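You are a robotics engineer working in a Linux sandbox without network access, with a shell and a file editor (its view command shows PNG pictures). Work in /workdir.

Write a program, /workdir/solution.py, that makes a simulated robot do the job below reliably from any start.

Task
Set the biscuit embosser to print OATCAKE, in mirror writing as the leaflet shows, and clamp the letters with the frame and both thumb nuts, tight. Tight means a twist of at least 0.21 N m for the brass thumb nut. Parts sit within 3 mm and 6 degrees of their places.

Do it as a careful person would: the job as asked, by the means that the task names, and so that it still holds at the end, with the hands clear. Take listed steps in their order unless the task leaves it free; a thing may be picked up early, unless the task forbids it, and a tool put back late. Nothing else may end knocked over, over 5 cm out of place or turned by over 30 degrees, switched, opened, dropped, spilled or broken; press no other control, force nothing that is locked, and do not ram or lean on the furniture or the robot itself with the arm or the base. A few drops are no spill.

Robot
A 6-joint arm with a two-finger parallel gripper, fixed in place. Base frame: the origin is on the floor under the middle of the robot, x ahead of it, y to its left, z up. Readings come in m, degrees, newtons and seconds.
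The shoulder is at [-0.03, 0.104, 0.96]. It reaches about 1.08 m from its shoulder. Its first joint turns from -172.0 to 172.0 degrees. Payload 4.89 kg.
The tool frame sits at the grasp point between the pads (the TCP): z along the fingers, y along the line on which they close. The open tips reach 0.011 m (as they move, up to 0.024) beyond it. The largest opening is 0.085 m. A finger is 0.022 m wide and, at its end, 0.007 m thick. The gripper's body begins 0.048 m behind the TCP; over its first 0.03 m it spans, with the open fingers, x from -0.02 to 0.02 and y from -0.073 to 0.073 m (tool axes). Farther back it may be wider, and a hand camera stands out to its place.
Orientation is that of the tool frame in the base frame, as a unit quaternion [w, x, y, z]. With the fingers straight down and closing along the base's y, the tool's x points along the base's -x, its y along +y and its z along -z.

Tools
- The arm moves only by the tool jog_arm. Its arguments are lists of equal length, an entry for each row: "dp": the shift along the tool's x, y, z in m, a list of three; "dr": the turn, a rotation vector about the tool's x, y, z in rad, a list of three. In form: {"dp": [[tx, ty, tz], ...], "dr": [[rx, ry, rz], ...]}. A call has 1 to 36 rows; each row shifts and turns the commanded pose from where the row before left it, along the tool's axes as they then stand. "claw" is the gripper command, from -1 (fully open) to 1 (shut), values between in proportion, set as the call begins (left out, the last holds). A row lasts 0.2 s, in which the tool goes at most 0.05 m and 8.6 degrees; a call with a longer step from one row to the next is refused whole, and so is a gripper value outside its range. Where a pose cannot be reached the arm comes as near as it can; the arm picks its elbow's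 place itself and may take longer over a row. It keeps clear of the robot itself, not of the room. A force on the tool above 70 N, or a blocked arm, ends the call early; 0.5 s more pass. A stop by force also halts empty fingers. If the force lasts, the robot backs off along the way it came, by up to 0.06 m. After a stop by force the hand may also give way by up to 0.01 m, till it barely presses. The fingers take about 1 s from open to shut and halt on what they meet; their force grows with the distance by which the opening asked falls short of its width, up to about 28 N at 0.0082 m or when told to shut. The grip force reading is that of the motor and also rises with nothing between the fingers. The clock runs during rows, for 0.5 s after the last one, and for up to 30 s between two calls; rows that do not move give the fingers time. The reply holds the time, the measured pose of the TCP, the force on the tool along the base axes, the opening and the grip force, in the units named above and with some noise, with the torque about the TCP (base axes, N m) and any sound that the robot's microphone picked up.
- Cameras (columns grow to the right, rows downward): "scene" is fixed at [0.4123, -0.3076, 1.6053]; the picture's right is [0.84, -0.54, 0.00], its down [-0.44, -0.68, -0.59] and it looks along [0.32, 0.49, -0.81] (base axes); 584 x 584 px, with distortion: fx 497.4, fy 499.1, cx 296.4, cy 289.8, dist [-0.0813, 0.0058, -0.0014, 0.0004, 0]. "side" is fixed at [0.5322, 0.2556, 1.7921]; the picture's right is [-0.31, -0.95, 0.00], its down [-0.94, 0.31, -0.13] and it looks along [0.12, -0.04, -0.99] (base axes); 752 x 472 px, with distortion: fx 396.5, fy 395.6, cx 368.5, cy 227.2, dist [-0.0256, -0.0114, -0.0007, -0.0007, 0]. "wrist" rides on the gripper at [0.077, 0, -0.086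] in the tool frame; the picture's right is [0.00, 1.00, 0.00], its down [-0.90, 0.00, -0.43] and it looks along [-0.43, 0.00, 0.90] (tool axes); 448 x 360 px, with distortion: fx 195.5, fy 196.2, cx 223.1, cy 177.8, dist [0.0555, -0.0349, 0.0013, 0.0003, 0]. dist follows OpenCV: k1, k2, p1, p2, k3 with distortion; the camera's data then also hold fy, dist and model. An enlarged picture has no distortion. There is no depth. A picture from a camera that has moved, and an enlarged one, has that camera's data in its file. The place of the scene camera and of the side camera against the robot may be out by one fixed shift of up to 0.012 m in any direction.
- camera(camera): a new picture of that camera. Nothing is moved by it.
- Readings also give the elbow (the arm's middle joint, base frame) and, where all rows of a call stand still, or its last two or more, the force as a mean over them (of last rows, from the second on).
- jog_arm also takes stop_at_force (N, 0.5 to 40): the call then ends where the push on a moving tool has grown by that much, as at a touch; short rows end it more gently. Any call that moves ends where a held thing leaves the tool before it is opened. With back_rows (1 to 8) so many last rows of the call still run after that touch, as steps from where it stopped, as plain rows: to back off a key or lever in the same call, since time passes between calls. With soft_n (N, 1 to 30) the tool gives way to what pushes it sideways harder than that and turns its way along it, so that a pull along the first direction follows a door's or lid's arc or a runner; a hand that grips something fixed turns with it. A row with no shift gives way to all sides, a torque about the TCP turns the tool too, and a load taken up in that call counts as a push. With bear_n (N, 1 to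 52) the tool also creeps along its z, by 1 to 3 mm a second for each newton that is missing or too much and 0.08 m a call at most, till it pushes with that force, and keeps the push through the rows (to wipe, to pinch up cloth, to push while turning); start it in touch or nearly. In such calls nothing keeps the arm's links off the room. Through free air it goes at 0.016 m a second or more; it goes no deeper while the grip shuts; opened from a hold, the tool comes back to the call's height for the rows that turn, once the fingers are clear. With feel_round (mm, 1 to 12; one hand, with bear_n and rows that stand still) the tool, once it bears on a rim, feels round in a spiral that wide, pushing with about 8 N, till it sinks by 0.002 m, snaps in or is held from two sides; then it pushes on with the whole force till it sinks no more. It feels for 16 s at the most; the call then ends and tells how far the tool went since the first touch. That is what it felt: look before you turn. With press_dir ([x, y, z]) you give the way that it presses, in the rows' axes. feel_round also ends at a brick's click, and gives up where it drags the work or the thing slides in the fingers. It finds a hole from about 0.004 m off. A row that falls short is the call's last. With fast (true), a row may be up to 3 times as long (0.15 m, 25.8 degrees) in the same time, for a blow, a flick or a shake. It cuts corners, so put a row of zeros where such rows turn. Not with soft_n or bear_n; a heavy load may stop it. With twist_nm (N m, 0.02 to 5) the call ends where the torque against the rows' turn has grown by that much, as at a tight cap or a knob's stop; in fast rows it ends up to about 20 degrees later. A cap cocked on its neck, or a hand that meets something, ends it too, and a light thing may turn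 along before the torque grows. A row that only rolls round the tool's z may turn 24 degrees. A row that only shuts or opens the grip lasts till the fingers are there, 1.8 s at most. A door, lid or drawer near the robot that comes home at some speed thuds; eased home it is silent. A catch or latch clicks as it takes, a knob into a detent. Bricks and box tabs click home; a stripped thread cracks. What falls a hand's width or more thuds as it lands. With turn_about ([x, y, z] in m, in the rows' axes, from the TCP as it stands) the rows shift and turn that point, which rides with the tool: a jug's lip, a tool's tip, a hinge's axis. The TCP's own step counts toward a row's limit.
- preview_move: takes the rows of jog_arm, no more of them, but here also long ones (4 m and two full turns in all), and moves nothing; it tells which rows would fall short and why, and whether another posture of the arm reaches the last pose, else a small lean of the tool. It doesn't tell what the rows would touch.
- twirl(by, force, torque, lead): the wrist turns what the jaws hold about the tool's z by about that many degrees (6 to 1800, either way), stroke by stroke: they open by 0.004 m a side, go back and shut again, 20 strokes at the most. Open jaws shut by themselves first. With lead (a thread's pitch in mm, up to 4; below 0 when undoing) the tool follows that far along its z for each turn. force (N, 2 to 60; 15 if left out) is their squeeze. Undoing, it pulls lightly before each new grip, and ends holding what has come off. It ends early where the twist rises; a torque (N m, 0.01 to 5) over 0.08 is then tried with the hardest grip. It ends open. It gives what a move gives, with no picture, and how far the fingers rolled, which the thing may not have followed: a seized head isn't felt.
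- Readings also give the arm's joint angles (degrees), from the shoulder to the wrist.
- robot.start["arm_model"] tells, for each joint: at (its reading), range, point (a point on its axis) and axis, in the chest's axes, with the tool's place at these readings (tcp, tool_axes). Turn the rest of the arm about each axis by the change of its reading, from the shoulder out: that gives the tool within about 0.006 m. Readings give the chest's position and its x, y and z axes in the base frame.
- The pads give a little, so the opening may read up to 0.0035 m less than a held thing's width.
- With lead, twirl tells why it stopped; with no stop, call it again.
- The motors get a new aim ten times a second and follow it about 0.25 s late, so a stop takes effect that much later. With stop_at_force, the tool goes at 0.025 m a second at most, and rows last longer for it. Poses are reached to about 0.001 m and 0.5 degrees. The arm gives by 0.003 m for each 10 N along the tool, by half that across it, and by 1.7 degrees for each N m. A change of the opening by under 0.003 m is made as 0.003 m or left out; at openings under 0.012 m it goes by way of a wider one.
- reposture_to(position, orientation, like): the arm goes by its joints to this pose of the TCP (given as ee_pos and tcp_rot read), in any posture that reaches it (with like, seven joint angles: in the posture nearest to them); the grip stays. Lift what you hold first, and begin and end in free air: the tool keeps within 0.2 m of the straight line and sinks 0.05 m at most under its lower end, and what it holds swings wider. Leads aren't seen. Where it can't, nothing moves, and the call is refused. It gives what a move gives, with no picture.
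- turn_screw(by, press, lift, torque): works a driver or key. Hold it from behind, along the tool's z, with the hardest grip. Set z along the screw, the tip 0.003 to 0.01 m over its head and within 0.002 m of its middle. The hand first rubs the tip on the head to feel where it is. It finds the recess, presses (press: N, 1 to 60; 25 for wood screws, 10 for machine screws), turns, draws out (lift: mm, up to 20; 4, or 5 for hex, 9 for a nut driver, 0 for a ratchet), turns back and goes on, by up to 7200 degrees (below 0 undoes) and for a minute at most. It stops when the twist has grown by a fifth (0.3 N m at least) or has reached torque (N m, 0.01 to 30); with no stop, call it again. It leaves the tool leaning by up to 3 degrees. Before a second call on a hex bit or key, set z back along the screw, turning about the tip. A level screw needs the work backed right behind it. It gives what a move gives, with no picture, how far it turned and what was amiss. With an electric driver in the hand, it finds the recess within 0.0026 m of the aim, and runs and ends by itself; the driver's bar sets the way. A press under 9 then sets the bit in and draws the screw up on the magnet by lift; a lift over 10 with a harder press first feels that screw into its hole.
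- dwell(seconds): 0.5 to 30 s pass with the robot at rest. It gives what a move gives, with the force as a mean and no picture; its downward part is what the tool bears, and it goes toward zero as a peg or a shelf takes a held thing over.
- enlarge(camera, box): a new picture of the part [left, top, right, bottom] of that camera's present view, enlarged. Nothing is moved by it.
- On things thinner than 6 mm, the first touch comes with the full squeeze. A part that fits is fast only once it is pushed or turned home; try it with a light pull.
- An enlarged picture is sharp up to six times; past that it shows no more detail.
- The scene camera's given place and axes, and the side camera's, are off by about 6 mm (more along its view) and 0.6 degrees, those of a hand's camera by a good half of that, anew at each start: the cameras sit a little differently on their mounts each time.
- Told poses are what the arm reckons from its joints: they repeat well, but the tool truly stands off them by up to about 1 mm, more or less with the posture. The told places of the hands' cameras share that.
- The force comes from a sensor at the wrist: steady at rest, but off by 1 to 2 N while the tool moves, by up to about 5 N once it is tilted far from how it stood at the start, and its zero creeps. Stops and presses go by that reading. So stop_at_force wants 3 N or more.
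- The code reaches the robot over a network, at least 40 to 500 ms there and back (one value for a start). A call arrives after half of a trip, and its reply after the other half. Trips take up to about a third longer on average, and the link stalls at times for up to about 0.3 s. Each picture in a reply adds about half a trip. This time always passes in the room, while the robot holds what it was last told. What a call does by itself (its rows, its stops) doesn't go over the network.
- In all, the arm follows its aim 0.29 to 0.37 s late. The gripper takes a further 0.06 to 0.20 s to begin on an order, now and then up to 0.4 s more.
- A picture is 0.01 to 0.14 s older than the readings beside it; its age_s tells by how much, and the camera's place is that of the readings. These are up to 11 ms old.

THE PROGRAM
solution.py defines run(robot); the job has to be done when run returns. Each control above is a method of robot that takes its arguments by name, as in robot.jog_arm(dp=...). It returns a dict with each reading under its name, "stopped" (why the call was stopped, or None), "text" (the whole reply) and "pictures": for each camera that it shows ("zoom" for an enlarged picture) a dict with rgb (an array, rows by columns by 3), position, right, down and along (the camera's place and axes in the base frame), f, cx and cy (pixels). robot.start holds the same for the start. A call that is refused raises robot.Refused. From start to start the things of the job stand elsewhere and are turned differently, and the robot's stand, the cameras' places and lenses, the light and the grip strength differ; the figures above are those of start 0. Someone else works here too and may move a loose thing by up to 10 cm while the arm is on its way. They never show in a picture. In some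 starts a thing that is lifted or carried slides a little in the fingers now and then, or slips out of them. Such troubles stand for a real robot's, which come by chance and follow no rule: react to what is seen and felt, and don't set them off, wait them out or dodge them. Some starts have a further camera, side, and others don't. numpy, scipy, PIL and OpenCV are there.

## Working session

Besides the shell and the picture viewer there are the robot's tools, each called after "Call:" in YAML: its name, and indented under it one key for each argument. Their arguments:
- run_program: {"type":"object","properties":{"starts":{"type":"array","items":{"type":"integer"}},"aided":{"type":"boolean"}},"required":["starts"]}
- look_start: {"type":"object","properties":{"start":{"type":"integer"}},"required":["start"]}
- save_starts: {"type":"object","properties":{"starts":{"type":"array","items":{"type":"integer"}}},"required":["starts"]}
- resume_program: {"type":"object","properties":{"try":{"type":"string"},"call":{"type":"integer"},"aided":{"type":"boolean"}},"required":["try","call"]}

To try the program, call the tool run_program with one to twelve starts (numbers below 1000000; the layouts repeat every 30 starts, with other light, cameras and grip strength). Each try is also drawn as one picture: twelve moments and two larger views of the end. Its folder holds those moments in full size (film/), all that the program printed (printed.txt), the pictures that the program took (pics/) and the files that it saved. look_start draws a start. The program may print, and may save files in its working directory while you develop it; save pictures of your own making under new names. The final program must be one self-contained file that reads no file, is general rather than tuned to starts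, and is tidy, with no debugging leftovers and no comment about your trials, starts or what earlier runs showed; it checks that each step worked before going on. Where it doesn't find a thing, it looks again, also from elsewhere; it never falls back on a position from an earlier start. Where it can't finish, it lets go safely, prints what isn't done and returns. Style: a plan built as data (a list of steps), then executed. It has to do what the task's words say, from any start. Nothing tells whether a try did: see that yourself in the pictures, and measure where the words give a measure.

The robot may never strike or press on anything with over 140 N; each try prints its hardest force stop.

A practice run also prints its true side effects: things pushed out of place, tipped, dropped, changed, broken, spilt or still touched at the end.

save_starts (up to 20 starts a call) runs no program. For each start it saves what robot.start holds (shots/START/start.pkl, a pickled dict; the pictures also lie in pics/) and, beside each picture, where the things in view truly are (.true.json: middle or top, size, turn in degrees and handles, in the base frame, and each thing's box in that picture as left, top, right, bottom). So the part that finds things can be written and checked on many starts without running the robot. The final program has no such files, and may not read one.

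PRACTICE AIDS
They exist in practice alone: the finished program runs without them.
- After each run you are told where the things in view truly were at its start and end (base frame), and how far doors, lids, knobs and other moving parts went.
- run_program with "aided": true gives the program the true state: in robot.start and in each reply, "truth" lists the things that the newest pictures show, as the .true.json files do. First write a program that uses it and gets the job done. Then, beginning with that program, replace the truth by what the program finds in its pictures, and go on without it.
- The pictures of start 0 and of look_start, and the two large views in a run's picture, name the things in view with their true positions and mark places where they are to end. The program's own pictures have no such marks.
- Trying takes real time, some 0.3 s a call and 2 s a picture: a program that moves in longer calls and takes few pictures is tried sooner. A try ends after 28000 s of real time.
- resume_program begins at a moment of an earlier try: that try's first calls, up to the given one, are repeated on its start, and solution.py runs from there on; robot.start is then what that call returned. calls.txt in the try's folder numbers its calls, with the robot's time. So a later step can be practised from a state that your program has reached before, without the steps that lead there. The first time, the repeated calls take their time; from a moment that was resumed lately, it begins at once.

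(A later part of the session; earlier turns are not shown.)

```bash
cd /workdir; cat src/p6_eyes.py
```

```text
# ---------------------------------------------------------------- getting about and looking

# Where the camera looks for the board, in the base frame: the point, the slant and the distance.
LOOKOUTS = [((0.80, 0.15, 0.75), 24, 0.62), ((0.75, -0.2, 0.75), 20, 0.7), ((0.65, 0.45, 0.75), 20, 0.7),
            ((0.55, 0.1, 0.75), 8, 0.75)]
# Views of one spot: the bearing from straight out and the slant in degrees, and the distance.
ROUND = [(-135, 42, 0.2), (-45, 42, 0.2), (45, 42, 0.2), (135, 42, 0.2)]
CALIBRATION = [(0, 5, 0.28), (-100, 28, 0.17), (0, 52, 0.18), (0, -8, 0.17), (100, 28, 0.17)]


class Scout:
    """Moves the arm about above the bench and keeps the bench up to date."""

    def __init__(self, robot):
        self.arm = Arm(robot)
        self.linkage = self.arm.linkage
        self.bench = None
        self.held, self.hold = None, None    # the thing in the fingers and its pose in the tool frame

    def load(self, tool):
        """The bodies that move with the tool."""
        hand = [(hand_shape(round(self.arm.opening / MM)), tool)]
        return hand + ([(self.held.shape, tool @ self.hold)] if self.held else [])

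    def lifted(self, tool):
        if self.bench is None:
            return tool
        return shift(Z * max(0, self.bench.level + CRUISE - lowest(self.load(tool)))) @ tool

    def passable(self, tool):
        if self.bench is None:
            return self.linkage.reaches(tool)
        return self.bench.hand_room(tool, self.arm.opening, self.held) > 4 * MM

    def route(self, goal):
        """Poses that lead up, across and down to the goal; they bow towards the robot where they must."""
        start = self.arm.aim
        turned = np.abs(np.subtract(self.linkage.split(start)[1], self.linkage.split(goal)[1]))
        count = int(max(gap(start, goal)[0] / 0.038, max(gap(start, goal)[1], turned) / (7.4 * DEG))) + 1
        inward = -self.linkage.outward((start[:3, 3] + goal[:3, 3]) / 2)
        for bow in (0, 0.03, 0.07, 0.15):
            way = [self.lifted(shift(bow * np.sin(np.pi * share) * (inward + 0.4 * Z))
                               @ self.linkage.swing(start, goal, share)) for share in np.linspace(0, 1, count + 1)]
            if all(self.passable(pose) for pose in way[1:-1]):
                return [pose for pose, before in zip(way + [goal], [start] + way) if sum(gap(pose, before)) > 1e-4]
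        raise Trouble("there is no free way for the arm")

    def travel(self, goal, opening=None):
        grip = {} if opening is None else {"claw": claw_for(opening)}
        stopped = self.arm.move(*self.route(goal), stride=0.048, rest=True, **grip)
        if stopped:
            raise Trouble(f"the arm was stopped on its way ({stopped})")
        if self.held:
            self.held.pose = self.arm.pose @ self.hold

    def view_of(self, point, half, bearing, slant, distance, yaw=None):
        """Pictures a square round the point from about that bearing and slant, or from nearer the robot."""
        outward = self.linkage.outward(point)
        bearing = np.arctan2(outward[1], outward[0]) + bearing * DEG
        ray = heading(bearing) * np.sin(slant * DEG) - Z * np.cos(slant * DEG)
        for lean, back in product((0, 0.15, 0.3, 0.5, 0.8, 1.2), (0, 0.03, 0.06)):
            tool = self.arm.viewpoint(point, unit(ray + lean * outward), distance + back,
                                      bearing if yaw is None else yaw)
            if self.linkage.reaches(tool, 0.02) and self.passable(tool) and np.allclose(self.lifted(tool), tool):
                self.travel(tool, None if self.held else WIDEST)
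                return self.arm.look(square(point, half))
        return None

    def views_of(self, point, half, stations):
        """Pictures of the point from the stations, in the order that turns the hand least."""
        if self.linkage.solve(self.arm.aim)[1] < 0:
            stations = sorted(stations, key=lambda station: -station[0])
        views = [self.view_of(point, half, *station) for station in stations]
        return [view for view in views if view]




# ---------------------------------------------------------------- taking stock

TILES = [(x, -0.19) for x in (0.375, 0.125, -0.125, -0.375)] + [(x, 0.05) for x in (-0.375, -0.125, 0.125, 0.375)]
SWEEPS = [(0, 5), (70, 28), (-70, 28)]    # the bearing and slant of each look over the tiles


class Surveyor(Scout):
    """Finds the things of the job."""

    def survey(self):
        """Looks the whole bench over, and from other sides while something is missing."""
        if self.bench is None:
            self.first_look()
        for bearing, slant in SWEEPS:
            board = self.bench.board.pose
            views = [self.view_of(apply(board, (x, y, 0.01)), 0.14, bearing, slant, 0.37, yaw_of(board) + np.pi / 2)
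                     for x, y in TILES]
            self.take_stock([view for view in views if view])
            if not self.bench.missing():
                return
        raise Trouble("not found: " + ", ".join(self.bench.missing()))

    def first_look(self):
        """Finds the board, and calibrates the camera's mount on one end of the frame."""
        lens = self.arm.lens
        for point, slant, distance in LOOKOUTS:
            view = self.view_of(np.array(point), 0.5, 0, slant, distance, 0)
            if view is None:
                continue
            lens.balance(view)
            board = find_board(view)
            guess = None if board is None else find_frame([view], board)
            if guess is None:
                continue
            self.bench = Bench(board, self.linkage)
            views = self.views_of(apply(guess, (0.095, 0, 0.006)), 0.05, CALIBRATION)
            for play in (LEVEL, FREE) if len(views) > 3 else ():
                frame, score = fit(SHAPES["frame"], guess, views, (), play, (12, 7, 4, 2, 1, 0.6), calibrate=True)
                if score > 0.8:
                    board[2, 3] = frame[2, 3] - REST_HEIGHT * MM
                    return
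                lens.mount = np.eye(4)
            self.bench = None
        raise Trouble("not found: the board with the frame on it")

    def take_stock(self, views):
        bench = self.bench
        board = fit(SHAPES["board"], bench.board.pose, views, play=LEVEL, reaches=(20, 10, 5, 2))[0]
        if abs(board[2, 3] - bench.level) < 7 * MM:
            board[2, 3] = bench.level
        bench.board.pose = board
        bench.things = [thing for thing in bench.things if thing.kind == "bed" or thing.seat is not None]
        frame = self.locate_frame(views)
        if frame and not bench.one("frame"):
            bench.things.append(frame)
        self.locate_bed(views, frame)
        self.locate_parts(RED, views)
        self.locate_parts(BRASS, views)
        if any(kind in GLYPHS for kind in bench.missing()):
            self.locate_parts(WHITE, views)
        if bench.bed:
            for thing in bench.loose_parts():
                bench.adopt(thing)

    def locate_frame(self, views):
        bench = self.bench
        guess = find_frame(views, bench.board.pose)
        if guess is None:
            return None
        tries = [fit(SHAPES["frame"], shift(Z * by * MM) @ guess, views, bench.bodies(bench.one("frame"), bench.bed),
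                     play, (8, 4, 2, 1)) for play, by in product((LEVEL, FREE), (0, 12))]
        pose, score = max(tries, key=lambda result: result[1] + 0.05 * (tilt_of(result[0]) < 0.1 * DEG))
        return Thing("frame", pose) if score > 0.4 else None

    def locate_bed(self, views, frame):
        """The bed is where the board is hidden, or where it was, or under the frame."""
        bench = self.bench
        guesses = [find_bed(views, bench.board.pose)]
        if bench.bed:
            guesses += [bench.bed.pose, frame and frame.pose]
        known = yaw_of(bench.bed.pose if bench.bed else bench.board.pose)
        guesses = [level_pose((*guess[:2, 3], bench.level), known + (yaw_of(guess) - known + np.pi / 2) % np.pi - np.pi / 2)
                   for guess in guesses if guess is not None]
        if not guesses:
            return
        if not bench.bed:
            bench.things.append(Thing("bed", guesses[0]))
        else:
            shape, others = bench.assembly()
            near = [view for view in views if any(view.shows(guess[:3, 3]) for guess in guesses)] or views
            bench.put_bed(max((fit(shape, guess, near, others, SLIDING, (6, 3, 1.5)) for guess in guesses),
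                              key=lambda result: result[1])[0])
        close = self.bed_views()
        pose, score = self.measure_bed(close + views * (not bench.fitted()))
        if score < 0.45 and not bench.fitted():
            bench.things.remove(bench.bed)
            return
        if not bench.fitted():
            pose = fit(bench.bed.shape, pose, close + views, bench.bodies(bench.bed), LEVEL, (1.5, 0.8, 0.5))[0]
            bench.board.pose[2, 3] = pose[2, 3]
        bench.put_bed(pose)
        if not bench.fitted(["frame"]):
            bench.things = [thing for thing in bench.things if thing.seat is None or self.in_place(thing, close)]

    def measure_bed(self, views):
        """The bed's pose and score: by its own edges while a pocket is open, and then by all that it carries."""
        bench, reaches = self.bench, (2.5, 1.2, 0.6)
        if len(bench.fitted(GLYPHS)) < len(WORD):
            return fit_thing("bed", bench.bed.pose, views, bench.bodies(bench.bed), SLIDING, reaches)
        shape, others = bench.assembly()
        return fit(shape, bench.bed.pose, views, others, SLIDING, reaches)

    def bed_views(self):
        views = [self.view_of(apply(self.bench.bed.pose, (x, 0, 0.025)), 0.075, bearing, 25, 0.2)
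                 for x, bearing in ((-0.06, 60), (0.06, -60))]
        return [view for view in views if view]

    def in_place(self, thing, views):
        """Whether the views show a fitted thing where it belongs."""
        pose, score = fit_thing(thing.kind, thing.pose, views, self.bench.bodies(thing), SLIDING, (2.5, 1.2, 0.6))
        distance, angle = gap(pose, thing.pose)
        return score > 0.45 and distance < 2.5 * MM and (angle < 4 * DEG or thing.kind == "nut")

    def unexplained(self, view, colour, things):
        """Where the view shows the colour, but none of the things.  WHITE is whatever hides the board."""
        if colour != WHITE:
            clouds = [thing.corners[(thing.shape.corner_colours == colour) | (thing.kind == "lump")] for thing in things]
            return view.mask(colour) & ~view.covered(clouds, 3 * MM)
        pixels = np.moveaxis(np.mgrid[:view.size[1], :view.size[0]][::-1], 0, -1)
        mask = (self.bench.inset(view.on_level(pixels, self.bench.level)) > 6 * MM) & ~view.mask(BLUE)
        mask &= ~view.covered([thing.corners for thing in things], 4 * MM)
        return cv2.morphologyEx(mask.astype(np.uint8), cv2.MORPH_OPEN, np.ones((11, 11), np.uint8)) > 0

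    def locate_parts(self, colour, views):
        """Explains the patches of a colour, the largest first."""
        bench, dismissed, tried = self.bench, [], []
        height = bench.level + (0.022 if colour == RED else 0.008)
        for _ in range(2 * len(PARTS)):
            sightings = [(view, pixels, view.on_level(pixels.mean(0), height)) for view in views
                         for pixels in patches(self.unexplained(view, colour, bench.things + dismissed), 25, 2)]
            sightings = [sighting for sighting in sightings if bench.in_work_area(sighting[2])
                         and all(np.linalg.norm(sighting[2] - point) > 5 * MM for point in tried)]
            if not sightings:
                return
            view, pixels, point = max(sightings, key=lambda s: len(s[1]) * (0.1 + s[0].inside(s[1], 3).all()))
            tried.append(point)
            thing, score = identify(colour, [(view, pixels)], [other for other in views if other.shows(point)],
                                    bench.bodies(), bench.ground_at(point))
            if score < 0.68 or colour == WHITE or not self.stands_free(thing):
                thing = self.inspect(colour, point)
            if thing:
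                bench.things.append(thing)
            else:
                dismissed.append(Thing("lump", shift((*point[:2], bench.ground_at(point)))))

    def stands_free(self, thing):
        """Whether an upright thing is clear of the board's edge and of all that it might lean on."""
        insets = self.bench.inset(thing.corners)
        raised = shift(Z * 3 * MM) @ thing.pose
        return (insets.min() > 0 or insets.max() < -3 * MM) and self.bench.room((thing.shape, raised), thing) > 2 * MM

    def inspect(self, colour, point):
        """Identifies the thing near the point, in whatever pose, from all round."""
        bench, sightings = self.bench, []
        views = self.views_of(point, 0.04, ROUND)
        for view in views:
            sightings += [(view, pixels) for pixels in patches(self.unexplained(view, colour, bench.things), 60, 6)
                          if np.linalg.norm(pixels.mean(0) - view.project(point)) * view.pixel_size(point) < 0.032][:1]
        if len(sightings) < 2:
            return None
        thing, score = identify(colour, sightings, views, bench.bodies())
        if score < 0.55:
            return None
        ground = bench.ground_at(thing.middle)
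        if tilt_of(thing.pose) < 3 * DEG and abs(thing.pose[2, 3] - ground) < 2.5 * MM:
            upright = level_pose((*thing.pose[:2, 3], ground), yaw_of(thing.pose))
            thing.pose = fit_thing(thing.kind, upright, views, bench.bodies(), SLIDING)[0]
        return thing
```

```bash
cd /workdir; cat src/p7_hands.py
```

```text
# ---------------------------------------------------------------- grips

LEANS = [sign * lean for lean in (10, 20, 30, 38, 45, 52) for sign in (-1, 1)]
APPROACH = 0.035    # the last stretch to a grip runs along the tool's axis


@dataclass(eq=False)
class Grip:
    tool: np.ndarray    # the tool's pose in the thing's frame
    width: float
    cost: float         # 0 for a grip that the part can be fitted from


def grip_family(closings, width, depth, leans=(0,), offsets=(0,), base=STILL, cost=0.0):
    """Grips that lean about the closing line, with the fingers' lowest corner at a depth (degrees and mm)."""
    grips = []
    for closing, lean, offset in product(closings, leans, offsets):
        tips = np.array([offset * np.sign(lean), 0, depth + 11 * abs(np.sin(lean * DEG))]) * MM
        tool = (base @ turn(Z * closing * DEG) @ shift(tips) @ turn(Y * lean * DEG) @ FINGERS_DOWN
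                @ shift(-Z * tip_reach(width * MM)))
        grips.append(Grip(tool, width * MM, cost + abs(lean) / 20))
    return grips


@lru_cache(maxsize=None)
def grips_for(kind):
    ends, sides, all_round = (0, 180), (90, 270), range(0, 360, 15)
    if kind == "frame":
        return grip_family(ends, 52, -0.8)
    if kind == "nut":
        upside_down = shift(Z * NUT_HEIGHT * MM) @ turn(X * np.pi)
        return (grip_family(all_round, 29, 4) + grip_family(all_round, 29, 3, LEANS, (0, -4))
                + grip_family(all_round, 29, 3, LEANS, (0, -4), upside_down, 1))
    upside_down = shift(Z * BLOCK_HEIGHT * MM) @ turn(X * np.pi)
    return (grip_family(ends, 26, 13) + grip_family(ends, 26, 12.5, LEANS, (0, 2.5))
            + grip_family(sides, 22, 9, [0] + LEANS, cost=0.5)
            + grip_family(ends, 36, 16, LEANS, (0, 2.5), upside_down, 1))


def landings(thing):
    """The orientations in which a thing may be set down, the best first; from a small tilt it rocks upright."""
    upright = [STILL] + [turn(heading(side * DEG) * 15 * DEG) for side in range(0, 360, 90)]
    on_side = [turn(heading(side * DEG) * np.pi / 2)
               for side in (range(0, 360, 15) if thing.kind == "nut" else (90, 270))]
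    return on_side if tilt_of(thing.pose) > 125 * DEG else upright


def is_upright(thing):
    return tilt_of(thing.pose) < 0.1 * DEG


# ---------------------------------------------------------------- picking up and setting down

NUDGED = (2 * MM,) * 3 + (3 * DEG,) * 2 + (10 * DEG,)
# How a held thing may sit between the pads: as gripped, sunk, or slid any way.
# For each: the play of the fit, its first shifts along x and z (mm), and the score by which it must win.
HOLDS = [((MM, MM, 0.1 * MM, 0.1 * DEG, 0.1 * DEG), [(0, 0)], 0.0),
         ((0.15 * MM, 0.5 * MM, 10 * MM, 0.1 * DEG, 0.1 * DEG), [(0, -3), (0, -7)], 0.05),
         ((8 * MM, MM, 8 * MM, 0.1 * DEG, 15 * DEG), list(product((-5, 0, 5), (0, -5))), 0.12)]


class Handler(Surveyor):
    """Picks things up and sets them down."""

    def __init__(self, robot):
        super().__init__(robot)
        self.grip, self.taken_from = None, None
        self.used = Counter()    # how often each thing's grips were tried, so that retries differ

    def above(self, tool, opening):
        """The tool pose from which the open hand comes down to a grip."""
        back = tool @ shift(-Z * APPROACH)
        return shift(Z * max(0, self.bench.level + CRUISE - lowest([(hand_shape(round(opening / MM)), back)]))) @ back

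    def room_to_grip(self, thing, tool, width, opening):
        """The least room that the hand has on its way into a grip and out of it."""
        room = self.bench.hand_room(tool, width, thing)
        for pose in (tool, tool @ shift(-Z * APPROACH / 2), self.above(tool, opening), shift(Z * 0.075) @ tool):
            if room > 0:
                room = min(room, self.bench.hand_room(pose, opening, *([] if pose is tool else [thing])))
        return room

    def ways_to_grip(self, thing, grips):
        """The (grip, opening) pairs that the hand has room for, the best first."""
        ways = []
        for grip, spare in product(grips, (0.016, 0.009)):
            tool = thing.pose @ grip.tool
            lean = np.pi - tilt_of(tool)
            if lean < 56 * DEG:
                room = self.room_to_grip(thing, tool, grip.width, grip.width + spare)
                merit = (min(room, 4 * MM) / MM - grip.cost - lean / (40 * DEG) + 50 * spare
                         - 0.2 * abs(self.linkage.solve(tool)[1]) - 1.5 * self.used[thing.kind, grip])
                ways += [(merit, grip, grip.width + spare)] if room > 0.6 * MM else []
        return [way[1:] for way in sorted(ways, key=lambda way: -way[0])]

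    def views_along(self, thing):
        """Pictures of a thing from where the hand is: one of each end of a long thing, and one of the whole."""
        if thing.kind not in ("bed", "frame"):
            return [self.arm.look(square(thing.middle, 0.032))]
        ends = [apply(thing.pose, (x * MM, 0, thing.shape.middle[2])) for x in (-STUD_X, STUD_X)]
        return [self.arm.look(square(end, 0.04)) for end in ends] + [self.arm.look(thing.corners)]

    def confirm(self, thing):
        """Measures a thing again, as it may have been moved."""
        play = NUDGED if not is_upright(thing) else LEVEL if thing.kind == "frame" else SLIDING
        pose, score = fit_thing(thing.kind, thing.pose, self.views_along(thing), self.bench.bodies(thing), play)
        if score < 0.55:
            raise Trouble(f"the {thing.kind} is not where it was")
        thing.pose = with_x(pose, thing.pose) if thing.kind == "nut" else pose

    def close_on(self, thing, grip, opening, squeeze=0.0):
        """Comes down from above a thing and closes on it."""
        tool = thing.pose @ grip.tool
        self.arm.move(tool @ shift(-Z * APPROACH), rest=True)
        if self.arm.move(tool, stride=0.005, stop_at_force=6) and gap(self.arm.pose, tool)[0] > 3 * MM:
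            self.arm.move(tool @ shift(-Z * APPROACH))
            raise Trouble(f"the fingers met something at the {thing.kind}")
        self.arm.set_opening(squeeze)
        if abs(self.arm.opening - grip.width) > 3.6 * MM:
            self.arm.set_opening(opening)
            self.arm.move(tool @ shift(-Z * APPROACH))
            raise Trouble(f"the fingers did not close on the {thing.kind} as they should")

    def pick(self, thing, grip, opening):
        self.travel(self.above(thing.pose @ grip.tool, opening), opening)
        self.confirm(thing)
        self.used[thing.kind, grip] += 1
        self.close_on(thing, grip, opening)
        miss = (inverse(thing.pose @ grip.tool) @ self.arm.pose)[:3, 3] * (1, 0, 1)
        self.held, self.hold, self.grip, self.taken_from = thing, inverse(grip.tool @ shift(miss)), grip, thing.pose
        if self.arm.move(shift(Z * 0.012) @ self.arm.aim, stride=0.004, stop_at_force=8) and self.still_holds():
            self.release()
            raise Trouble(f"the {thing.kind} is caught on something")
        self.arm.move(self.lifted(self.arm.aim), stride=0.02)
        self.check_grip()
        self.used[thing.kind, grip] -= 1

    def still_holds(self):
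        return self.held is not None and abs(self.arm.opening - self.grip.width) < 4 * MM

    def check_grip(self):
        if not self.still_holds():
            raise Trouble(f"the {self.held.kind} has slipped from the fingers")

    def measure_hold(self, views):
        """Finds how the held thing sits between the pads, in which it may have slid."""
        thing, believed = self.held, self.arm.pose @ self.hold
        is_nut, results = thing.kind == "nut", []
        guess = with_x(believed, self.arm.pose) if is_nut else believed
        for play, shifts, handicap in HOLDS:
            for x, z in shifts:
                pose, score = fit_thing(thing.kind, guess @ shift(np.array([x, 0, z]) * MM), views, (),
                                        (*play, 0.5 if is_nut else 0.4 * DEG), (3 if handicap else 1.8, 1.2, 0.6))
                results.append((score - handicap, pose))
            if max(score for score, _ in results) > 0.8:
                break
        score, pose = max(results, key=lambda result: result[0])
        if score < 0.4:
            raise Trouble(f"the {thing.kind} cannot be made out in the fingers")
        thing.pose = with_x(pose, believed) if is_nut else pose
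        self.hold = inverse(self.arm.pose) @ thing.pose

    def release(self):
        """Opens a little, draws back and rises."""
        opening = self.grip.width + 0.009
        self.arm.set_opening(opening)
        self.held = None
        self.arm.move(self.arm.aim @ shift(-Z * APPROACH), self.above(self.arm.aim, opening), stride=0.02, rest=True)

    def places_for(self, thing, hold, kept_clear=()):
        """Yields poses on free spots in which the hand can set the thing down from this hold."""
        now = thing.pose @ inverse(hold)
        for landing in landings(thing):
            if np.pi - tilt_of(landing @ inverse(hold)) > 56 * DEG:
                continue
            turns = sorted((turn(Z * yaw * DEG) @ landing for yaw in range(0, 360, 30)),
                           key=lambda pose: gap(pose @ inverse(hold), now)[1])
            for spot, pose in product(self.bench.free_spots(thing, kept_clear)[:60:4], turns):
                pose = shift(spot - Z * lowest([(thing.shape, pose)])) @ pose
                if self.room_to_grip(thing, pose @ inverse(hold), 0.029, 0.045) > 1.5 * MM:
                    yield pose

    def set_down(self, pose):
        """Lowers the held thing till it touches, and lets go; tells whether that was at the pose."""
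        thing, tool = self.held, pose @ inverse(self.hold)
        self.travel(self.lifted(tool))
        self.check_grip()
        if not self.arm.move(shift(Z * 0.008) @ tool, stride=0.005, stop_at_force=5):
            self.arm.move(shift(-Z * 0.006) @ tool, stride=0.0015, stop_at_force=4)
        self.check_grip()
        if self.arm.pose[2, 3] > tool[2, 3] + 0.012:
            self.arm.move(self.lifted(self.arm.aim))
            return False
        self.release()
        thing.pose = pose
        if tilt_of(pose) < 20 * DEG and thing.kind != "frame":
            thing.pose = level_pose((*pose[:2, 3], self.bench.level), yaw_of(pose))
        return True

    def restage(self, thing, kept_clear=()):
        """Sets a part down upright on a free spot; one that is upside down is laid on its side."""
        grips = [grip for grip in grips_for(thing.kind)
                 if any(np.pi - tilt_of(landing @ grip.tool) < 56 * DEG for landing in landings(thing))]
        for grip, opening in self.ways_to_grip(thing, grips)[:40]:
            pose = next(self.places_for(thing, inverse(grip.tool), kept_clear), None)
            if pose is not None:
                self.pick(thing, grip, opening)
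                if not self.set_down(pose):
                    raise Trouble(f"the spot for the {thing.kind} was not free")
                self.find_again(thing)
                return
        raise Trouble(f"there is no way to take hold of the {thing.kind}")

    def find_again(self, thing):
        """Measures a part that has just been set down, as it may have rocked or rolled."""
        self.bench.things.remove(thing)
        colour, point = BRASS if thing.kind == "nut" else RED, thing.middle
        view = self.view_of(point, 0.04, 0, 8, 0.2) if is_upright(thing) else None
        pose, score = fit_thing(thing.kind, thing.pose, [view], self.bench.bodies(), SLIDING,
                                (7, 3, 1.5, 0.6)) if view else (None, 0)
        found = Thing(thing.kind, pose) if score > 0.68 else self.inspect(colour, point)
        if found is None:
            raise Trouble(f"the {thing.kind} is not where it was set down")
        self.bench.things.append(found)

    def let_go(self):
        """Frees the hand after a trouble: what it holds is set down, not dropped."""
        if self.still_holds():
            thing = self.held
            try:
                self.arm.move(self.lifted(self.arm.aim), stride=0.01)
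                thing.pose = self.arm.pose @ self.hold
                places = [] if thing.kind == "frame" else list(islice(self.places_for(thing, self.hold), 0, 40, 13))
                if any(self.set_down(pose) for pose in places + [self.taken_from]):
                    return
            except Trouble:
                pass
            if self.still_holds():
                self.arm.move(shift(-Z * (CRUISE + 0.03)) @ self.arm.aim, stride=0.004, stop_at_force=4)
                self.release()
        self.held = None
        if self.arm.opening > 0.015 and self.arm.grip_force > 10:
            self.arm.set_opening(min(self.arm.opening + 0.008, WIDEST))
        self.arm.move(self.lifted(self.arm.aim), stride=0.02)
```

```bash
cd /workdir; cat src/p8_job.py src/p9_plan.py; cat dev/log.py; cat /tmp/sub.py
```

```text
# ---------------------------------------------------------------- the job

THREAD_PITCH = 1.3 * MM
THREAD_LENGTH = 7.2 * MM    # a nut slides down its stud to this far above its seat
SECTOR = 54 * DEG           # the letters leave the fingers this much room to turn a nut
NUT_OPENING, NUT_SQUEEZE = 0.036, 0.024
PITCHING = (0.5 * MM, 2 * MM, 0.01, 1e-6, 0.2, 0.02)    # the play of a frame that may hang on a stud
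ON_STUD = (MM, MM, 0.01, 1e-6, 1e-6, 0.5)


class Job(Handler):
    """The steps of the plan.  Each does nothing if its work is already done."""

    # ---- the bed

    def reach_to_spare(self, bed):
        return min(self.linkage.solve(bed @ nut_seat(side) @ shift(Z * 0.08) @ FINGERS_DOWN)[2] for side in (-1, 1))

    def ready_bed(self):
        """Slides the bed a little nearer if the hand could not stand upright over its studs."""
        bench, bed = self.bench, self.bench.bed
        if self.reach_to_spare(bed.pose) > 0.010:
            return
        goal = self.nearer_place(bed)
        way = [(bed.shape, between(bed.pose, goal, share)) for share in (0, 0.33, 0.67, 1)]
        grips = [Grip(turn(X * lean * DEG) @ shift(X * x) @ grip.tool, grip.width, abs(lean) / 3 + abs(x) * 10)
                 for grip, lean, x in product(grip_family((0, 180), 60, 6), (0, -4, 4, -8, 8), (0, -0.04, 0.04))]
        self.clear([(shape, shift(Z * 2 * MM) @ pose) for shape, pose in way[1:]], way)
        for grip, opening in self.ways_to_grip(bed, grips):
            if bench.hand_room(goal @ grip.tool, opening, bed) > 0:
                self.travel(self.above(bed.pose @ grip.tool, opening), opening)
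                self.track_bed(self.views_along(bed))
                self.close_on(bed, grip, opening, grip.width - 0.006)
                self.arm.move(goal @ grip.tool, stride=0.003, stop_at_force=30)
                bench.put_bed(level_pose((*(self.arm.pose @ inverse(grip.tool))[:2, 3], bench.level), yaw_of(goal)))
                self.grip = grip
                self.release()
                self.track_bed(self.bed_views())
                break
        if self.reach_to_spare(bed.pose) < 0.007:
            raise Trouble("the bed is out of reach")

    def nearer_place(self, bed):
        """The least slide and turn that bring the bed within reach and push nothing that must stay."""
        bench, inward = self.bench, -self.linkage.outward(bed.middle)
        raised, movable = shift(Z * 0.006), bench.loose_parts() + bench.fitted() + [bed]
        movable.remove(bench.one("frame"))
        moves = sorted(product(np.arange(0, 0.046, 0.003), np.arange(-24, 25, 4) * DEG),
                       key=lambda move: move[0] + 0.06 * abs(move[1]))
        for wanted, (slide, angle) in product((0.018, 0.011), moves):
            goal = shift(slide * inward) @ bed.pose @ turn(Z * angle)
            if self.reach_to_spare(goal) > wanted and bench.room((bed.shape, raised @ goal), *movable) > 4 * MM:
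                return goal
        raise Trouble("there is no room to bring the bed nearer")

    def track_bed(self, views):
        pose, score = self.measure_bed(views)
        if score < 0.5:
            raise Trouble("the bed is not where it was")
        self.bench.put_bed(pose)

    def clear(self, bodies, kept_clear=()):
        """Moves loose parts out of the way of the bodies."""
        for thing in self.bench.loose_parts():
            if thing.kind != "frame" and any(separation(body, thing.body) < 1.5 * MM for body in bodies):
                self.restage(thing, kept_clear)

    # ---- fitting the parts

    def take(self, kind, seat):
        """Picks a part of this kind up in a grip that it can be fitted from, by way of other grips if need be."""
        bench = self.bench
        for _ in range(4):
            parts = [thing for thing in bench.loose_parts() if thing.kind == kind]
            if not parts and bench.one("blank"):
                self.restage(bench.one("blank"))
                continue
            for thing in sorted(parts, key=lambda thing: gap(thing.pose, bench.bed.pose @ seat)[0]):
                ways = self.ways_to_grip(thing, [grip for grip in grips_for(kind) if grip.cost == 0])
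                if ways:
                    self.pick(thing, *ways[0])
                    return
            if not parts or kind == "frame":
                break
            self.restage(parts[0])
        raise Trouble(f"the {kind} could not be taken")

    def held_seat(self, seat):
        """The seat, turned as the held part's symmetry allows so that the fingers close across the bed."""
        seats = [seat @ spin for spin in spins_of(self.held.kind)]
        seats = [pose for pose in seats if abs((pose @ inverse(self.hold))[1, 1]) > np.cos(7.6 * DEG)] or seats
        return min(seats, key=lambda pose: gap(self.bench.bed.pose @ pose @ inverse(self.hold), self.arm.aim)[1])

    def sight(self, seat):
        """Hovers by the seat, measures the bed and the held part, and gives the tool pose that fits it."""
        bench, thing = self.bench, self.held
        aside = {"frame": 0.05, "nut": 0.015}.get(thing.kind, 0) * -self.linkage.outward(bench.bed.middle)
        self.travel(shift(aside + Z * 0.018 * (thing.kind == "nut"))
                    @ self.lifted(bench.bed.pose @ seat @ inverse(self.hold)))
        self.check_grip()
        close = self.views_along(thing)
        self.measure_hold(close)
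        goal = bench.bed.pose @ seat
        if thing.kind == "frame":
            self.track_bed(self.views_along(bench.bed))
        else:
            close = [self.arm.look(square(goal[:3, 3] + Z * 0.01, 0.045))]
            self.track_bed(close + [self.arm.look(bench.bed.corners)])
        goal = bench.bed.pose @ seat
        if thing.kind == "nut":
            stud, score = fit(SHAPES["stud"], shift((*goal[:2, 3], bench.level + STUD_TOP * MM)), close,
                              [thing.body], (MM, MM, 1e-7, 1e-6, 1e-6, 1e-6), (1.5, 0.8, 0.5))
            goal[:2, 3] = stud[:2, 3] if score > 0.4 else goal[:2, 3]
        tool = goal @ inverse(self.hold)
        overhang = abs((inverse(self.grip.tool) - self.hold)[0, 3])
        if np.pi - tilt_of(tool) > 12 * DEG or (thing.kind in GLYPHS and overhang > 4 * MM):
            raise Trouble(f"the {thing.kind} has slid too far in the fingers")
        return tool

    def lower(self, tool, entry, slack, feel):
        """Lowers the held part, and may feel for its way where it catches; tells whether it is home."""
        arm = self.arm
        arm.move(self.lifted(tool), rest=True)
        if not arm.move(shift(Z * (entry + 0.005)) @ tool, stride=0.005, stop_at_force=6):
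            arm.settle(shift(Z * (entry + 0.004)) @ tool)
            arm.move(shift(-Z * 0.003) @ tool, stride=0.002, stop_at_force=6)
        for push in [dict(bear_n=8)] + [dict(bear_n=5, feel_round=4), dict(bear_n=8)] * 2 * feel:
            self.check_grip()
            height = arm.pose[2, 3] - tool[2, 3]
            if height < slack or height > entry + 0.004:
                break
            arm.rows([STILL] * 4, **push)
        return arm.pose[2, 3] - tool[2, 3] < slack

    def fit_part(self, kind, seat, entry, slack=2.5 * MM):
        """Brings a part to its seat, which it begins to enter at this height above it."""
        bench = self.bench
        if bench.at_seat(kind, seat):
            return
        goal = bench.bed.pose @ seat
        grip = grips_for(kind)[0]
        self.clear([(SHAPES[kind], shift(Z * by) @ goal) for by in (0, 0.02)]
                   + [(hand_shape(round(grip.width / MM) + 4), goal @ grip.tool)])
        self.take(kind, seat)
        thing, seat = self.held, self.held_seat(seat)
        for feel in (False, True, True, True):
            if self.lower(self.sight(seat), entry, slack, feel):
                thing.seat, thing.pose = seat, bench.bed.pose @ seat
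                self.release()
                return thing
            self.arm.move(self.lifted(self.arm.aim), stride=0.01)
        raise Trouble(f"the {kind} would not go in")

    def set_block(self, place):
        block = self.fit_part(WORD[place], pocket_seat(place), (POCKET_RIM - POCKET_FLOOR) * MM)
        if block:
            views = self.views_along(block)
            self.track_bed(views + [self.arm.look(self.bench.bed.corners)])
            self.check_seat(block, views)

    def check_letters(self):
        if self.bench.fitted(["frame"]):
            return
        views = self.bed_views()
        self.track_bed(views)
        for block in self.bench.fitted(GLYPHS):
            self.check_seat(block, views)

    def check_seat(self, thing, views):
        if not self.in_place(thing, views):
            thing.seat = None
            raise Trouble(f"the {thing.kind} does not sit in its pocket")

    def lay_frame(self):
        frame = self.fit_part("frame", FRAME_SEAT, (STUD_TOP - POCKET_FLOOR - FOOT_HEIGHT) * MM)
        if frame:
            pose, score = fit(frame.shape, frame.pose, self.views_along(frame), self.bench.bodies(frame), PITCHING)
            if score < 0.6 or np.abs(apply(pose - frame.pose, frame.shape.corners)).max() > 4 * MM:
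                frame.seat = None
                raise Trouble("the frame does not lie on the blocks' feet")

    # ---- the nuts

    def put_nut(self, side):
        seat = shift(Z * THREAD_LENGTH) @ nut_seat(side)
        self.fit_part("nut", seat, STUD_TOP * MM - seat[2, 3], 4 * MM)

    def stroke_start(self, nut):
        """The tool pose, closing nearly across the bed, from which a nut is turned."""
        tips = self.bench.bed.pose @ shift((*nut.seat[:2, 3], 0.037 + tip_reach(0.029)))
        tools = [tips @ turn(Z * (flip + SECTOR / 2)) @ FINGERS_DOWN for flip in (0, np.pi)]
        return min(tools, key=lambda tool: gap(tool, self.arm.aim)[1] + 9 * (not all(
            self.linkage.reaches(tool @ turn(Z * by)) for by in (0, SECTOR))))

    def measure_nut(self, nut):
        """Looks at a nut on its stud from above; gives its height over its seat."""
        bench = self.bench
        self.travel(self.above(self.stroke_start(nut), NUT_OPENING), NUT_OPENING)
        views = [self.arm.look(square(nut.middle, 0.035))]
        self.track_bed(views + [self.arm.look(bench.bed.corners)])
        pose, score = max((fit_thing("nut", shift(Z * by * MM) @ nut.pose, views, bench.bodies(nut),
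                                     ON_STUD, (3, 1.5, 0.6)) for by in (-3, 0, 3)), key=lambda result: result[1])
        if score < 0.55:
            nut.seat = None
            raise Trouble("a nut is not on its stud")
        nut.seat = inverse(bench.bed.pose) @ pose
        nut.pose = pose
        return nut.seat[2, 3] - nut_seat(1)[2, 3]

    def reach_round(self, nut):
        """Lowers the open fingers round a nut that has just been measured."""
        start = self.stroke_start(nut)
        self.arm.move(start @ shift(-Z * 0.02), rest=True)
        if self.arm.move(start, stride=0.004, stop_at_force=6):
            raise Trouble("the fingers met something beside a nut")
        return start

    def swing_back(self, start):
        """Opens and returns to the start of a stroke."""
        self.arm.roll(rotation_vector(inverse(self.arm.aim) @ start)[2], 23 * DEG, claw=claw_for(NUT_OPENING))
        if sum(gap(self.arm.aim, start)) > 1e-4:
            self.arm.move(start)

    def run_down(self, side):
        """Spins a nut down to just above the frame, which one tight nut alone would lever up."""
        nut = self.bench.at_seat("nut", nut_seat(side))
        for _ in range(5):
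            height = 0 if nut.twist else self.measure_nut(nut)
            if height < 1.4 * MM:
                return
            start = self.reach_round(nut)
            turns = min((height - 0.7 * MM) / THREAD_PITCH, 4)
            for count in range(round(turns * 2 * np.pi / SECTOR)):
                press = dict(bear_n=4) if count < 3 and height > THREAD_LENGTH - 2 * MM else dict(twist_nm=0.13)
                stopped = self.arm.roll(SECTOR, 19 * DEG, claw=claw_for(NUT_SQUEEZE), **press)
                self.swing_back(start)
                if stopped and "twist_nm" in press:
                    break
                nut.seat = shift(-Z * THREAD_PITCH * SECTOR / (2 * np.pi)) @ nut.seat
        raise Trouble("a nut does not run down its stud")

    def tighten(self, side, twist):
        """Turns a nut until the wrist, at rest, feels this twist (N m)."""
        arm, nut = self.arm, self.bench.at_seat("nut", nut_seat(side))
        if nut.twist >= twist:
            return
        self.measure_nut(nut)
        start = self.reach_round(nut)
        for _ in range(20):
            zero = np.mean([arm.rows([STILL] * 2) or arm.torque[2] for _ in range(2)])
            if arm.roll(SECTOR, 6 * DEG, claw=1.0, twist_nm=0.09):
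                while rotation_vector(inverse(start) @ arm.aim)[2] < SECTOR and nut.twist < twist:
                    arm.rows([turn(Z * 3 * DEG), STILL, STILL])
                    if arm.torque[2] - zero >= twist:
                        nut.twist = twist
            self.swing_back(start)
            if nut.twist >= twist:
                return
        raise Trouble("a nut does not come tight")

    # ---- the end

    def check_result(self):
        views = self.bed_views()
        self.track_bed(views)
        for thing in self.bench.fitted():
            if thing.kind == "nut":
                thing.seat = nut_seat(np.sign(thing.seat[0, 3]))
                thing.pose = self.bench.bed.pose @ thing.seat
            if not self.in_place(thing, views):
                raise Trouble(f"the {thing.kind} is not seen in its place")

    def stand_clear(self):
        point = self.arm.aim[:3, 3]
        self.travel(shift(0.12 * (Z - self.linkage.outward(point))) @ self.lifted(self.arm.aim))


# ---------------------------------------------------------------- the plan

TIGHT = 0.33       # N m, with a good margin over the 0.21 that is asked for
TRIES, ALL_TRIES = 5, 16


@dataclass(frozen=True)
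class Step:
    title: str
    action: str
    arguments: tuple = ()


def make_plan():
    """The leaflet's order: T, A, O, then E, K, A, C, the frame and the two nuts."""
    sides = {1: "right", -1: "left"}
    plan = [Step("bring the bed within reach", "ready_bed")]
    plan += [Step(f"set letter {place + 1}, {WORD[place]}", "set_block", (place,)) for place in (2, 1, 0, 6, 5, 4, 3)]
    plan += [Step("check the letters", "check_letters"), Step("lay the frame over the letters", "lay_frame")]
    for side, name in sides.items():
        plan += [Step(f"put the {name} nut on its stud", "put_nut", (side,)),
                 Step(f"run the {name} nut down", "run_down", (side,))]
    plan += [Step(f"turn the {sides[side]} nut to {twist} N m", "tighten", (side, twist))
             for side, twist in ((-1, 0.10), (1, 0.2), (-1, TIGHT), (1, TIGHT))]
    return plan + [Step("check the result", "check_result")]


def run(robot):
    job, plan = Job(robot), make_plan()
    failures, done = Counter(), 0
    while done < len(plan) and max(failures.values(), default=0) < TRIES and sum(failures.values()) < ALL_TRIES:
        try:
            job.survey()
            done = 0
            for step in plan:
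                getattr(job, step.action)(*step.arguments)
                done += 1
        except (Trouble, robot.Refused) as trouble:
            print(f"Trouble at '{plan[done].title}': {trouble}")
            failures[done] += 1
            job.let_go()
    try:
        job.stand_clear()
    except (Trouble, robot.Refused) as trouble:
        print(f"The hand could not be drawn back: {trouble}")
    for step in plan[done:]:
        print("Not done:", step.title)


# ======== DEV TAIL
import pickle, time, traceback
import builtins
LOG=[]
def print(*a):
    line=' '.join(str(x) for x in a); LOG.append(line)
    if line.startswith(('Trouble','Not done','Traceback','The hand')): builtins.print(line[-400:] if line.startswith('Traceback') else line[:160])
np.set_printoptions(suppress=True,linewidth=200)
def show(T): return '%s yaw %.1f tilt %.1f'%(np.round(T[:3,3]*1e3,1), yaw_of(T)/DEG, tilt_of(T)/DEG)
def tw(T): return np.round(twist_of(T)*[1e3,1e3,1e3,57.3,57.3,57.3],2)
class Spy:
    def __init__(s, robot): s.r=robot; s.start=robot.start; s.Refused=robot.Refused; s.n=0; s.t=0; s.pic=0
    def __getattr__(s, name):
        f=getattr(s.r,name)
        def call(**kw):
            r=f(**kw); s.n+=1; CALLS.append(dict(name=name,kw=kw,**{k:r.get(k) for k in ('t','ee_pos','tcp_rot','wrist_force','ft_torque','gripper_width','gripper_force','stopped','text','joint angles')})); s.t=r.get('t',s.t); s.pic+=name=='enlarge'
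            if name!='enlarge' and (r.get('stopped') or 'bear_n' in kw):
                print('     #%d'%s.n,{k:(len(v) if k=='dp' else round(v,2)) for k,v in kw.items() if k!='dr'},'p',np.round(np.array(r['ee_pos'])*1e3,1),'F',r['wrist_force'],'T',r['ft_torque'],'w',r['gripper_width'],str(r.get('stopped'))[:70])
            return r
        return call
SPY=None; CALLS=[]; VIEWS=[]; JOB=None
def say(*a): print('#%d t%.0f v%d'%(SPY.n,SPY.t,len(VIEWS)),*a)
_look=Arm.look
def look(self,points=None):
    v=_look(self,points); v.no=len(VIEWS)
    VIEWS.append(dict(jpg=cv2.imencode('.png',np.clip(v.rgb+.5,0,255).astype(np.uint8))[1],told=v.told,f=v.f,centre=v.centre,tool=v.hand[0][1],opening=round(self.opening/MM),call=SPY.n)); return v
Arm.look=look
FITS=[]; HS=[]; DEPTH=[0]
def _wrapfit(f,name):
    def g(*a,**k):
        DEPTH[0]+=1
        try: r=f(*a,**k)
        finally: DEPTH[0]-=1
        if DEPTH[0]==1 and name=='fit_thing' and a[3]==(): HS.append(round(float(r[1]),2))
        if DEPTH[0]==0 and name!='identify':
            kind=a[0] if isinstance(a[0],str) else next((n for n,s in SHAPES.items() if s is a[0]),'assembly')
            print('       fit%d'%len(FITS),kind,'v',[v.no for v in a[2]][:3],tw(inverse(a[1])@r[0]),'%.2f'%r[1])
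            others=a[3] if len(a)>3 else k.get('others',())
            FITS.append(dict(prisms=a[0].prisms if kind=='assembly' else None,kind=kind,guess=a[1],pose=r[0],score=r[1],views=[v.no for v in a[2]],others=[(next(n for n,s in SHAPES.items() if s is o[0]),o[1]) for o in others],rest=a[4:],kw={x:y for x,y in k.items() if x!='others'}))
        elif DEPTH[0]==0: print('       identify',r[0].kind,show(r[0].pose),'%.2f'%r[1],'v',[v.no for v in a[2]])
        return r
    return g
fit=_wrapfit(fit,'fit'); fit_thing=_wrapfit(fit_thing,'fit_thing'); identify=_wrapfit(identify,'identify')
def _wrap(name):
    f=getattr(Job,name)
    def g(self,*a,**k):
        d=[x.kind if isinstance(x,Thing) else 'grip(c%.1f w%.0f)'%(x.cost,x.width/MM) if isinstance(x,Grip) else round(x,3) if isinstance(x,(int,float)) else x for x in a if isinstance(x,(Thing,Grip,int,float,str))]
        if name=='measure_hold':
            DEPTH[0]+=1; h=self.hold
            try: r=f(self,*a,**k)
            finally: DEPTH[0]-=1
            say('  hold change',tw(inverse(h)@self.hold),'total',tw(self.grip.tool@self.hold),'v',a[0][0].no,HS[-9:]); HS.clear(); return r
        say(name,*d); r=f(self,*a,**k)
        if name=='lower': say('  lowered',r,tw(inverse(a[0])@self.arm.pose))
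        if name=='measure_nut': say('  height %.2f'%(r/MM))
        if name=='tighten': say('  twist',self.arm.torque)
        if name=='survey': print('   level %.1f'%(self.bench.level/MM),[(t.kind,np.round(t.middle*1e3).astype(int).tolist(),round(tilt_of(t.pose)/DEG)) for t in self.bench.things])
        return r
    setattr(Job,name,g)
for _n in 'survey inspect pick restage set_down let_go ready_bed set_block lay_frame put_nut run_down tighten check_result check_letters lower measure_hold measure_nut'.split(): _wrap(_n)
_init=Job.__init__
def init(self,robot):
    global JOB; JOB=self; _init(self,robot)
Job.__init__=init
_run=run
def run(robot):
    global SPY; SPY=Spy(robot)
    try: _run(SPY)
    except Exception: print(traceback.format_exc())
    say('END cpu %.0f'%time.process_time())
    open('log.txt','w').write('\n'.join(LOG)+'\n')
    pickle.dump(dict(calls=CALLS,views=VIEWS,fits=FITS,mount=JOB.arm.lens.mount,gains=JOB.arm.lens.gains,things=[(t.kind,t.pose,t.seat) for t in JOB.bench.things] if JOB.bench else None,board=JOB.bench and JOB.bench.board.pose),open('dev.pkl','wb'))
def sub(f,a,b):
    f='/workdir/'+f; s=open(f).read(); assert s.count(a)==1,(f,s.count(a),a); open(f,'w').write(s.replace(a,b))
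def between(f,a,b,new):
    f='/workdir/'+f; s=open(f).read(); i=s.index(a); j=s.index(b,i) if b else len(s); open(f,'w').write(s[:i]+new+s[j:])
```

Call:
resume_program:
  try: "018_start10"
  call: 660

```text
start 10: the program ran to its end; ended at 1215 s after 53 calls; force stops 0; side effects: ws nut1 is still touched; picture: runs/019_start10/film.png
truly, at the start (base frame, m): embosser bed middle [0.815, 0.15, 0.774], turned -90.0 degrees; letter o block middle [0.925, 0.231, 0.766], turned -47.0 degrees; letter a block middle [0.751, 0.009, 0.766], turned 22.0 degrees; letter t block middle [0.863, 0.469, 0.765], turned 30.0 degrees; letter c block middle [0.883, 0.169, 0.766], turned -6.0 degrees; letter a block middle [0.711, -0.123, 0.766], turned -69.0 degrees; letter k block middle [0.572, 0.463, 0.751], turned 168.0 degrees; letter e block middle [0.939, -0.147, 0.766], turned 7.0 degrees; clamp frame middle [0.675, 0.15, 0.767], turned -90.0 degrees; brass thumb nut middle [0.599, 0.153, 0.754], turned 105.0 degrees; brass thumb nut middle [0.585, 0.006, 0.748], turned 55.0 degrees
truly, at the end (base frame, m): embosser bed middle [0.815, 0.15, 0.774], turned -90.0 degrees; letter o block middle [0.814, 0.072, 0.777], turned -90.0 degrees; letter a block middle [0.814, 0.098, 0.777], turned -90.0 degrees; letter t block middle [0.814, 0.124, 0.777], turned -91.0 degrees; letter c block middle [0.814, 0.15, 0.777], turned -90.0 degrees; letter a block middle [0.814, 0.176, 0.777], turned -90.0 degrees; letter k block middle [0.814, 0.202, 0.777], turned -90.0 degrees; letter e block middle [0.814, 0.228, 0.777], turned -90.0 degrees; clamp frame middle [0.814, 0.151, 0.775], turned -90.0 degrees; brass thumb nut middle [0.815, 0.262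, 0.786], turned 95.0 degrees; brass thumb nut middle [0.814, 0.038, 0.786], turned -100.0 degrees; letter l block middle [0.765, -0.05, 0.766], turned -81.0 degrees; blue prep board middle [0.785, 0.15, 0.752], turned -90.0 degrees; embosser leaflet middle [1.059, 0.151, 0.873], turned -90.0 degrees; letter r block middle [0.855, 0.42, 0.766], turned -94.0 degrees
truly, parts that move: ticket lever turns from 0 (shut) to 55 (open) degrees: -0 at the start, -0 to -0 on the way, -0 at the end; counter bell button slides from 0 (shut) to 4 (open) mm: -0 at the start, -0 to -0 on the way, -0 at the end
83:0.34/27.9 82:0.32/27.9 80:0.35/27.9 79:0.41/27.9 77:0.40/27.9 76:0.39/27.9 74:0.44/27.9 73:0.48/27.9 71:0.44/27.9 70:0.50/27.9 68:0.49/27.9 67:0.48/27.9 66:0.55/27.9 64:0.61/27.9 63:0.54/27.9 | -249:0.12/27.5 -250:0.26/27.5 -251:0.42/27.9 -252:0.50/27.9 -254:0.61/27.9 -255:0.53/28.6 -257:0.52/28.6 -259:0.45/28.9 -260:0.44/28.9 -262:0.47/28.9 -263:0.45/29.2 -264:0.45/29.2 -266:0.44/29.2 -268:0.42/29.6 -269:0.41/29.6 90:0.45/29.6 88:0.37/29.6 86:0.40/29.6 85:0.35/29.9 83:0.26/29.9 82:0.28/29.9 80:0.25/29.9 79:0.23/29.9 77:0.23/29.9 75:0.23/29.9 74:0.19/29.6 73:0.16/29.6 71:0.13/29.6 69:0.09/29.2 68:0.07/29.2 66:0.02/29.2 64:-0.01/28.9 63:-0.02/28.9 61:-0.10/28.6 60:-0.12/27.9
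```

```bash
cd /workdir/dev; cat tq.py; for r in 018_start10 018_start37 018_start6; do python3 tq.py $r; done | cut -c1-900
```

```text
from run import *
import re
R=Run(sys.argv[1]); L=open(R.dir+'/log.txt').read().split('\n')
marks=[(int(l.split()[0][1:]),l) for l in L if ' tighten ' in l or 'check_result' in l]
for (a,l),(b,_) in zip(marks,marks[1:]):
    print(l); out=[]
    for n in range(a,b):
        c=R.D['calls'][n]
        if c['name']!='jog_arm': continue
        kw=c['kw']; roll=sum(r[2] for r in kw['dr'])/DEG; yaw=yaw_of(tool_pose(c)@FINGERS_DOWN)/DEG
        tag='G' if 'twist_nm' in kw else 'o' if 'claw' in kw else '+' if abs(roll-3)<0.1 else 'z' if abs(roll)<1e-6 and len(kw['dr'])==2 else '.'
        if tag in 'G+z': out.append(('\n  ' if tag=='z' and not (out and out[-1].strip()[0]=='z') else '')+'%s%s%.2f'%(tag+('!' if c['stopped'] else ''),'' if tag=='z' else '%.0f:'%yaw,c['ft_torque'][2]))
    print(' '.join(out))
#554 t979 v115 tighten -1 0.1

  z0.02 z0.01 G!69:-0.09 +67:0.04 +64:0.07 
  z0.00 z-0.01 G!106:-0.10 +103:0.07 +101:0.07 +98:0.05 +94:0.08 +92:0.07 +89:0.08 +86:0.07 +83:0.09 +79:0.10
#580 t1020 v117 tighten 1 0.2

  z-0.01 z0.00 G!100:-0.08 +97:0.06 +94:0.07 +91:0.04 +88:0.08 +85:0.06 +82:0.06 +79:0.08 +76:0.09 +73:0.08 +70:0.09 +67:0.07 +64:0.08 +61:0.08 
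  z0.01 z0.00 G!106:-0.11 +103:0.10 +100:0.08 +98:0.06 +94:0.08 +92:0.08 +89:0.12 +86:0.08 +83:0.13 +80:0.14 +77:0.13 +74:0.16 +71:0.17 +68:0.18 +65:0.14 +62:0.18 
  z0.01 z0.01 G!107:-0.22 +105:0.18 +102:0.23
#630 t1095 v119 tighten -1 0.33

  z-0.01 z0.00 G!117:0.09 +115:0.34
#641 t1110 v121 tighten 1 0.33

  z0.00 z0.00 G!116:-0.25 +114:0.08 +111:0.01 +108:-0.08 +105:0.11 +103:0.20 +99:0.21 +97:0.28 +93:0.26 +91:0.31 +88:0.29 +85:0.38
#520 t1043 v108 tighten -1 0.1

  z0.03 z0.02 G46:0.06 
  z0.01 z0.01 G46:0.04 
  z0.01 z0.02 G46:0.03 
  z0.02 z0.02 G46:0.03 
  z-0.01 z-0.01 G!74:0.00 +71:0.03 +68:0.03 +65:0.05 +62:0.04 +59:0.03 +56:0.07 +53:0.03 +50:0.04 +47:0.04 +44:0.05 
  z0.01 z0.01 G46:0.06 
  z0.01 z0.01 G!69:-0.05 +66:0.09 +63:0.10 +60:0.10 +57:0.12
#569 t1140 v110 tighten 1 0.2

  z0.01 z0.01 G46:0.07 
  z0.02 z0.03 G46:0.06 
  z0.02 z0.03 G46:0.09 
  z0.01 z0.01 G!77:-0.03 +74:0.06 +71:0.07 +68:0.06 +65:0.07 +62:0.07 +59:0.07 +56:0.07 +53:0.10 +50:0.06 +47:0.06 +44:0.07 
  z0.02 z0.01 G!90:-0.05 +87:0.09 +84:0.10 +81:0.07 +78:0.09 +75:0.08 +72:0.08 +69:0.08 +66:0.09 +63:0.11 +60:0.09 +57:0.11 +54:0.10 +51:0.10 +48:0.10 +45:0.11 
  z0.01 z0.01 G!89:-0.11 +86:0.12 +83:0.11 +80:0.14 +77:0.11 +74:0.12 +71:0.15 +68:0.15 +65:0.14 +62:0.21 +59:0.23
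#637 t1261 v112 tighten -1 0.33

  z0.01 z0.01 G!99:0.15 +97:0.41
#648 t1278 v114 tighten 1 0.33

  z0.03 z0.02 G!100:0.17 +98:0.16 +94:0.16 +91:0.22 +89:0.17 +86:0.23 +82:0.22 +80:0.23 +76:0.26 +74:0.23 +70:0.26 +68:0.29 +65:0.28 +62:0.34 +59:0.27 +56:0.38
#560 t929 v126 tighten -1 0.1

  z0.03 z0.03 G-116:0.08 
  z0.02 z0.01 G!-66:-0.06 +-68:0.07 +-71:0.06 +-74:0.08 +-77:0.06 +-80:0.09 +-84:0.07 +-87:0.07 +-90:0.08 +-92:0.10 +-95:0.10 +-98:0.05 +-102:-0.06 +-104:0.08 +-107:0.09 +-110:0.11 +-113:0.09 +-116:0.15
#591 t973 v128 tighten 1 0.2

  z0.02 z0.03 G!-72:-0.06 +-74:0.08 +-77:0.10 +-81:0.09 +-84:0.09 +-87:0.11 +-90:0.09 +-93:0.09 +-95:0.10 +-98:0.10 +-101:0.09 +-104:0.10 +-107:0.10 +-111:0.10 +-114:0.11 +-117:0.13 
  z0.02 z0.02 G!-62:-0.11 +-65:-0.06 +-68:0.10 +-71:0.06 +-74:0.15 +-77:0.13 +-80:0.14 +-83:0.12 +-86:0.14 +-89:0.15 +-92:0.21 +-94:0.18 +-98:0.14 +-100:0.22
#634 t1029 v130 tighten -1 0.33

  z0.02 z0.02 G!-64:-0.22 +-66:-0.01 +-68:0.24 +-71:0.23 +-74:0.26 +-77:0.34 +-80:0.29 +-83:0.33 +-86:0.34 +-89:0.48
#653 t1054 v132 tighten 1 0.33

  z0.02 z0.03 G!-63:0.12 +-65:0.30 +-68:0.34 +-71:0.35 +-74:0.39
```

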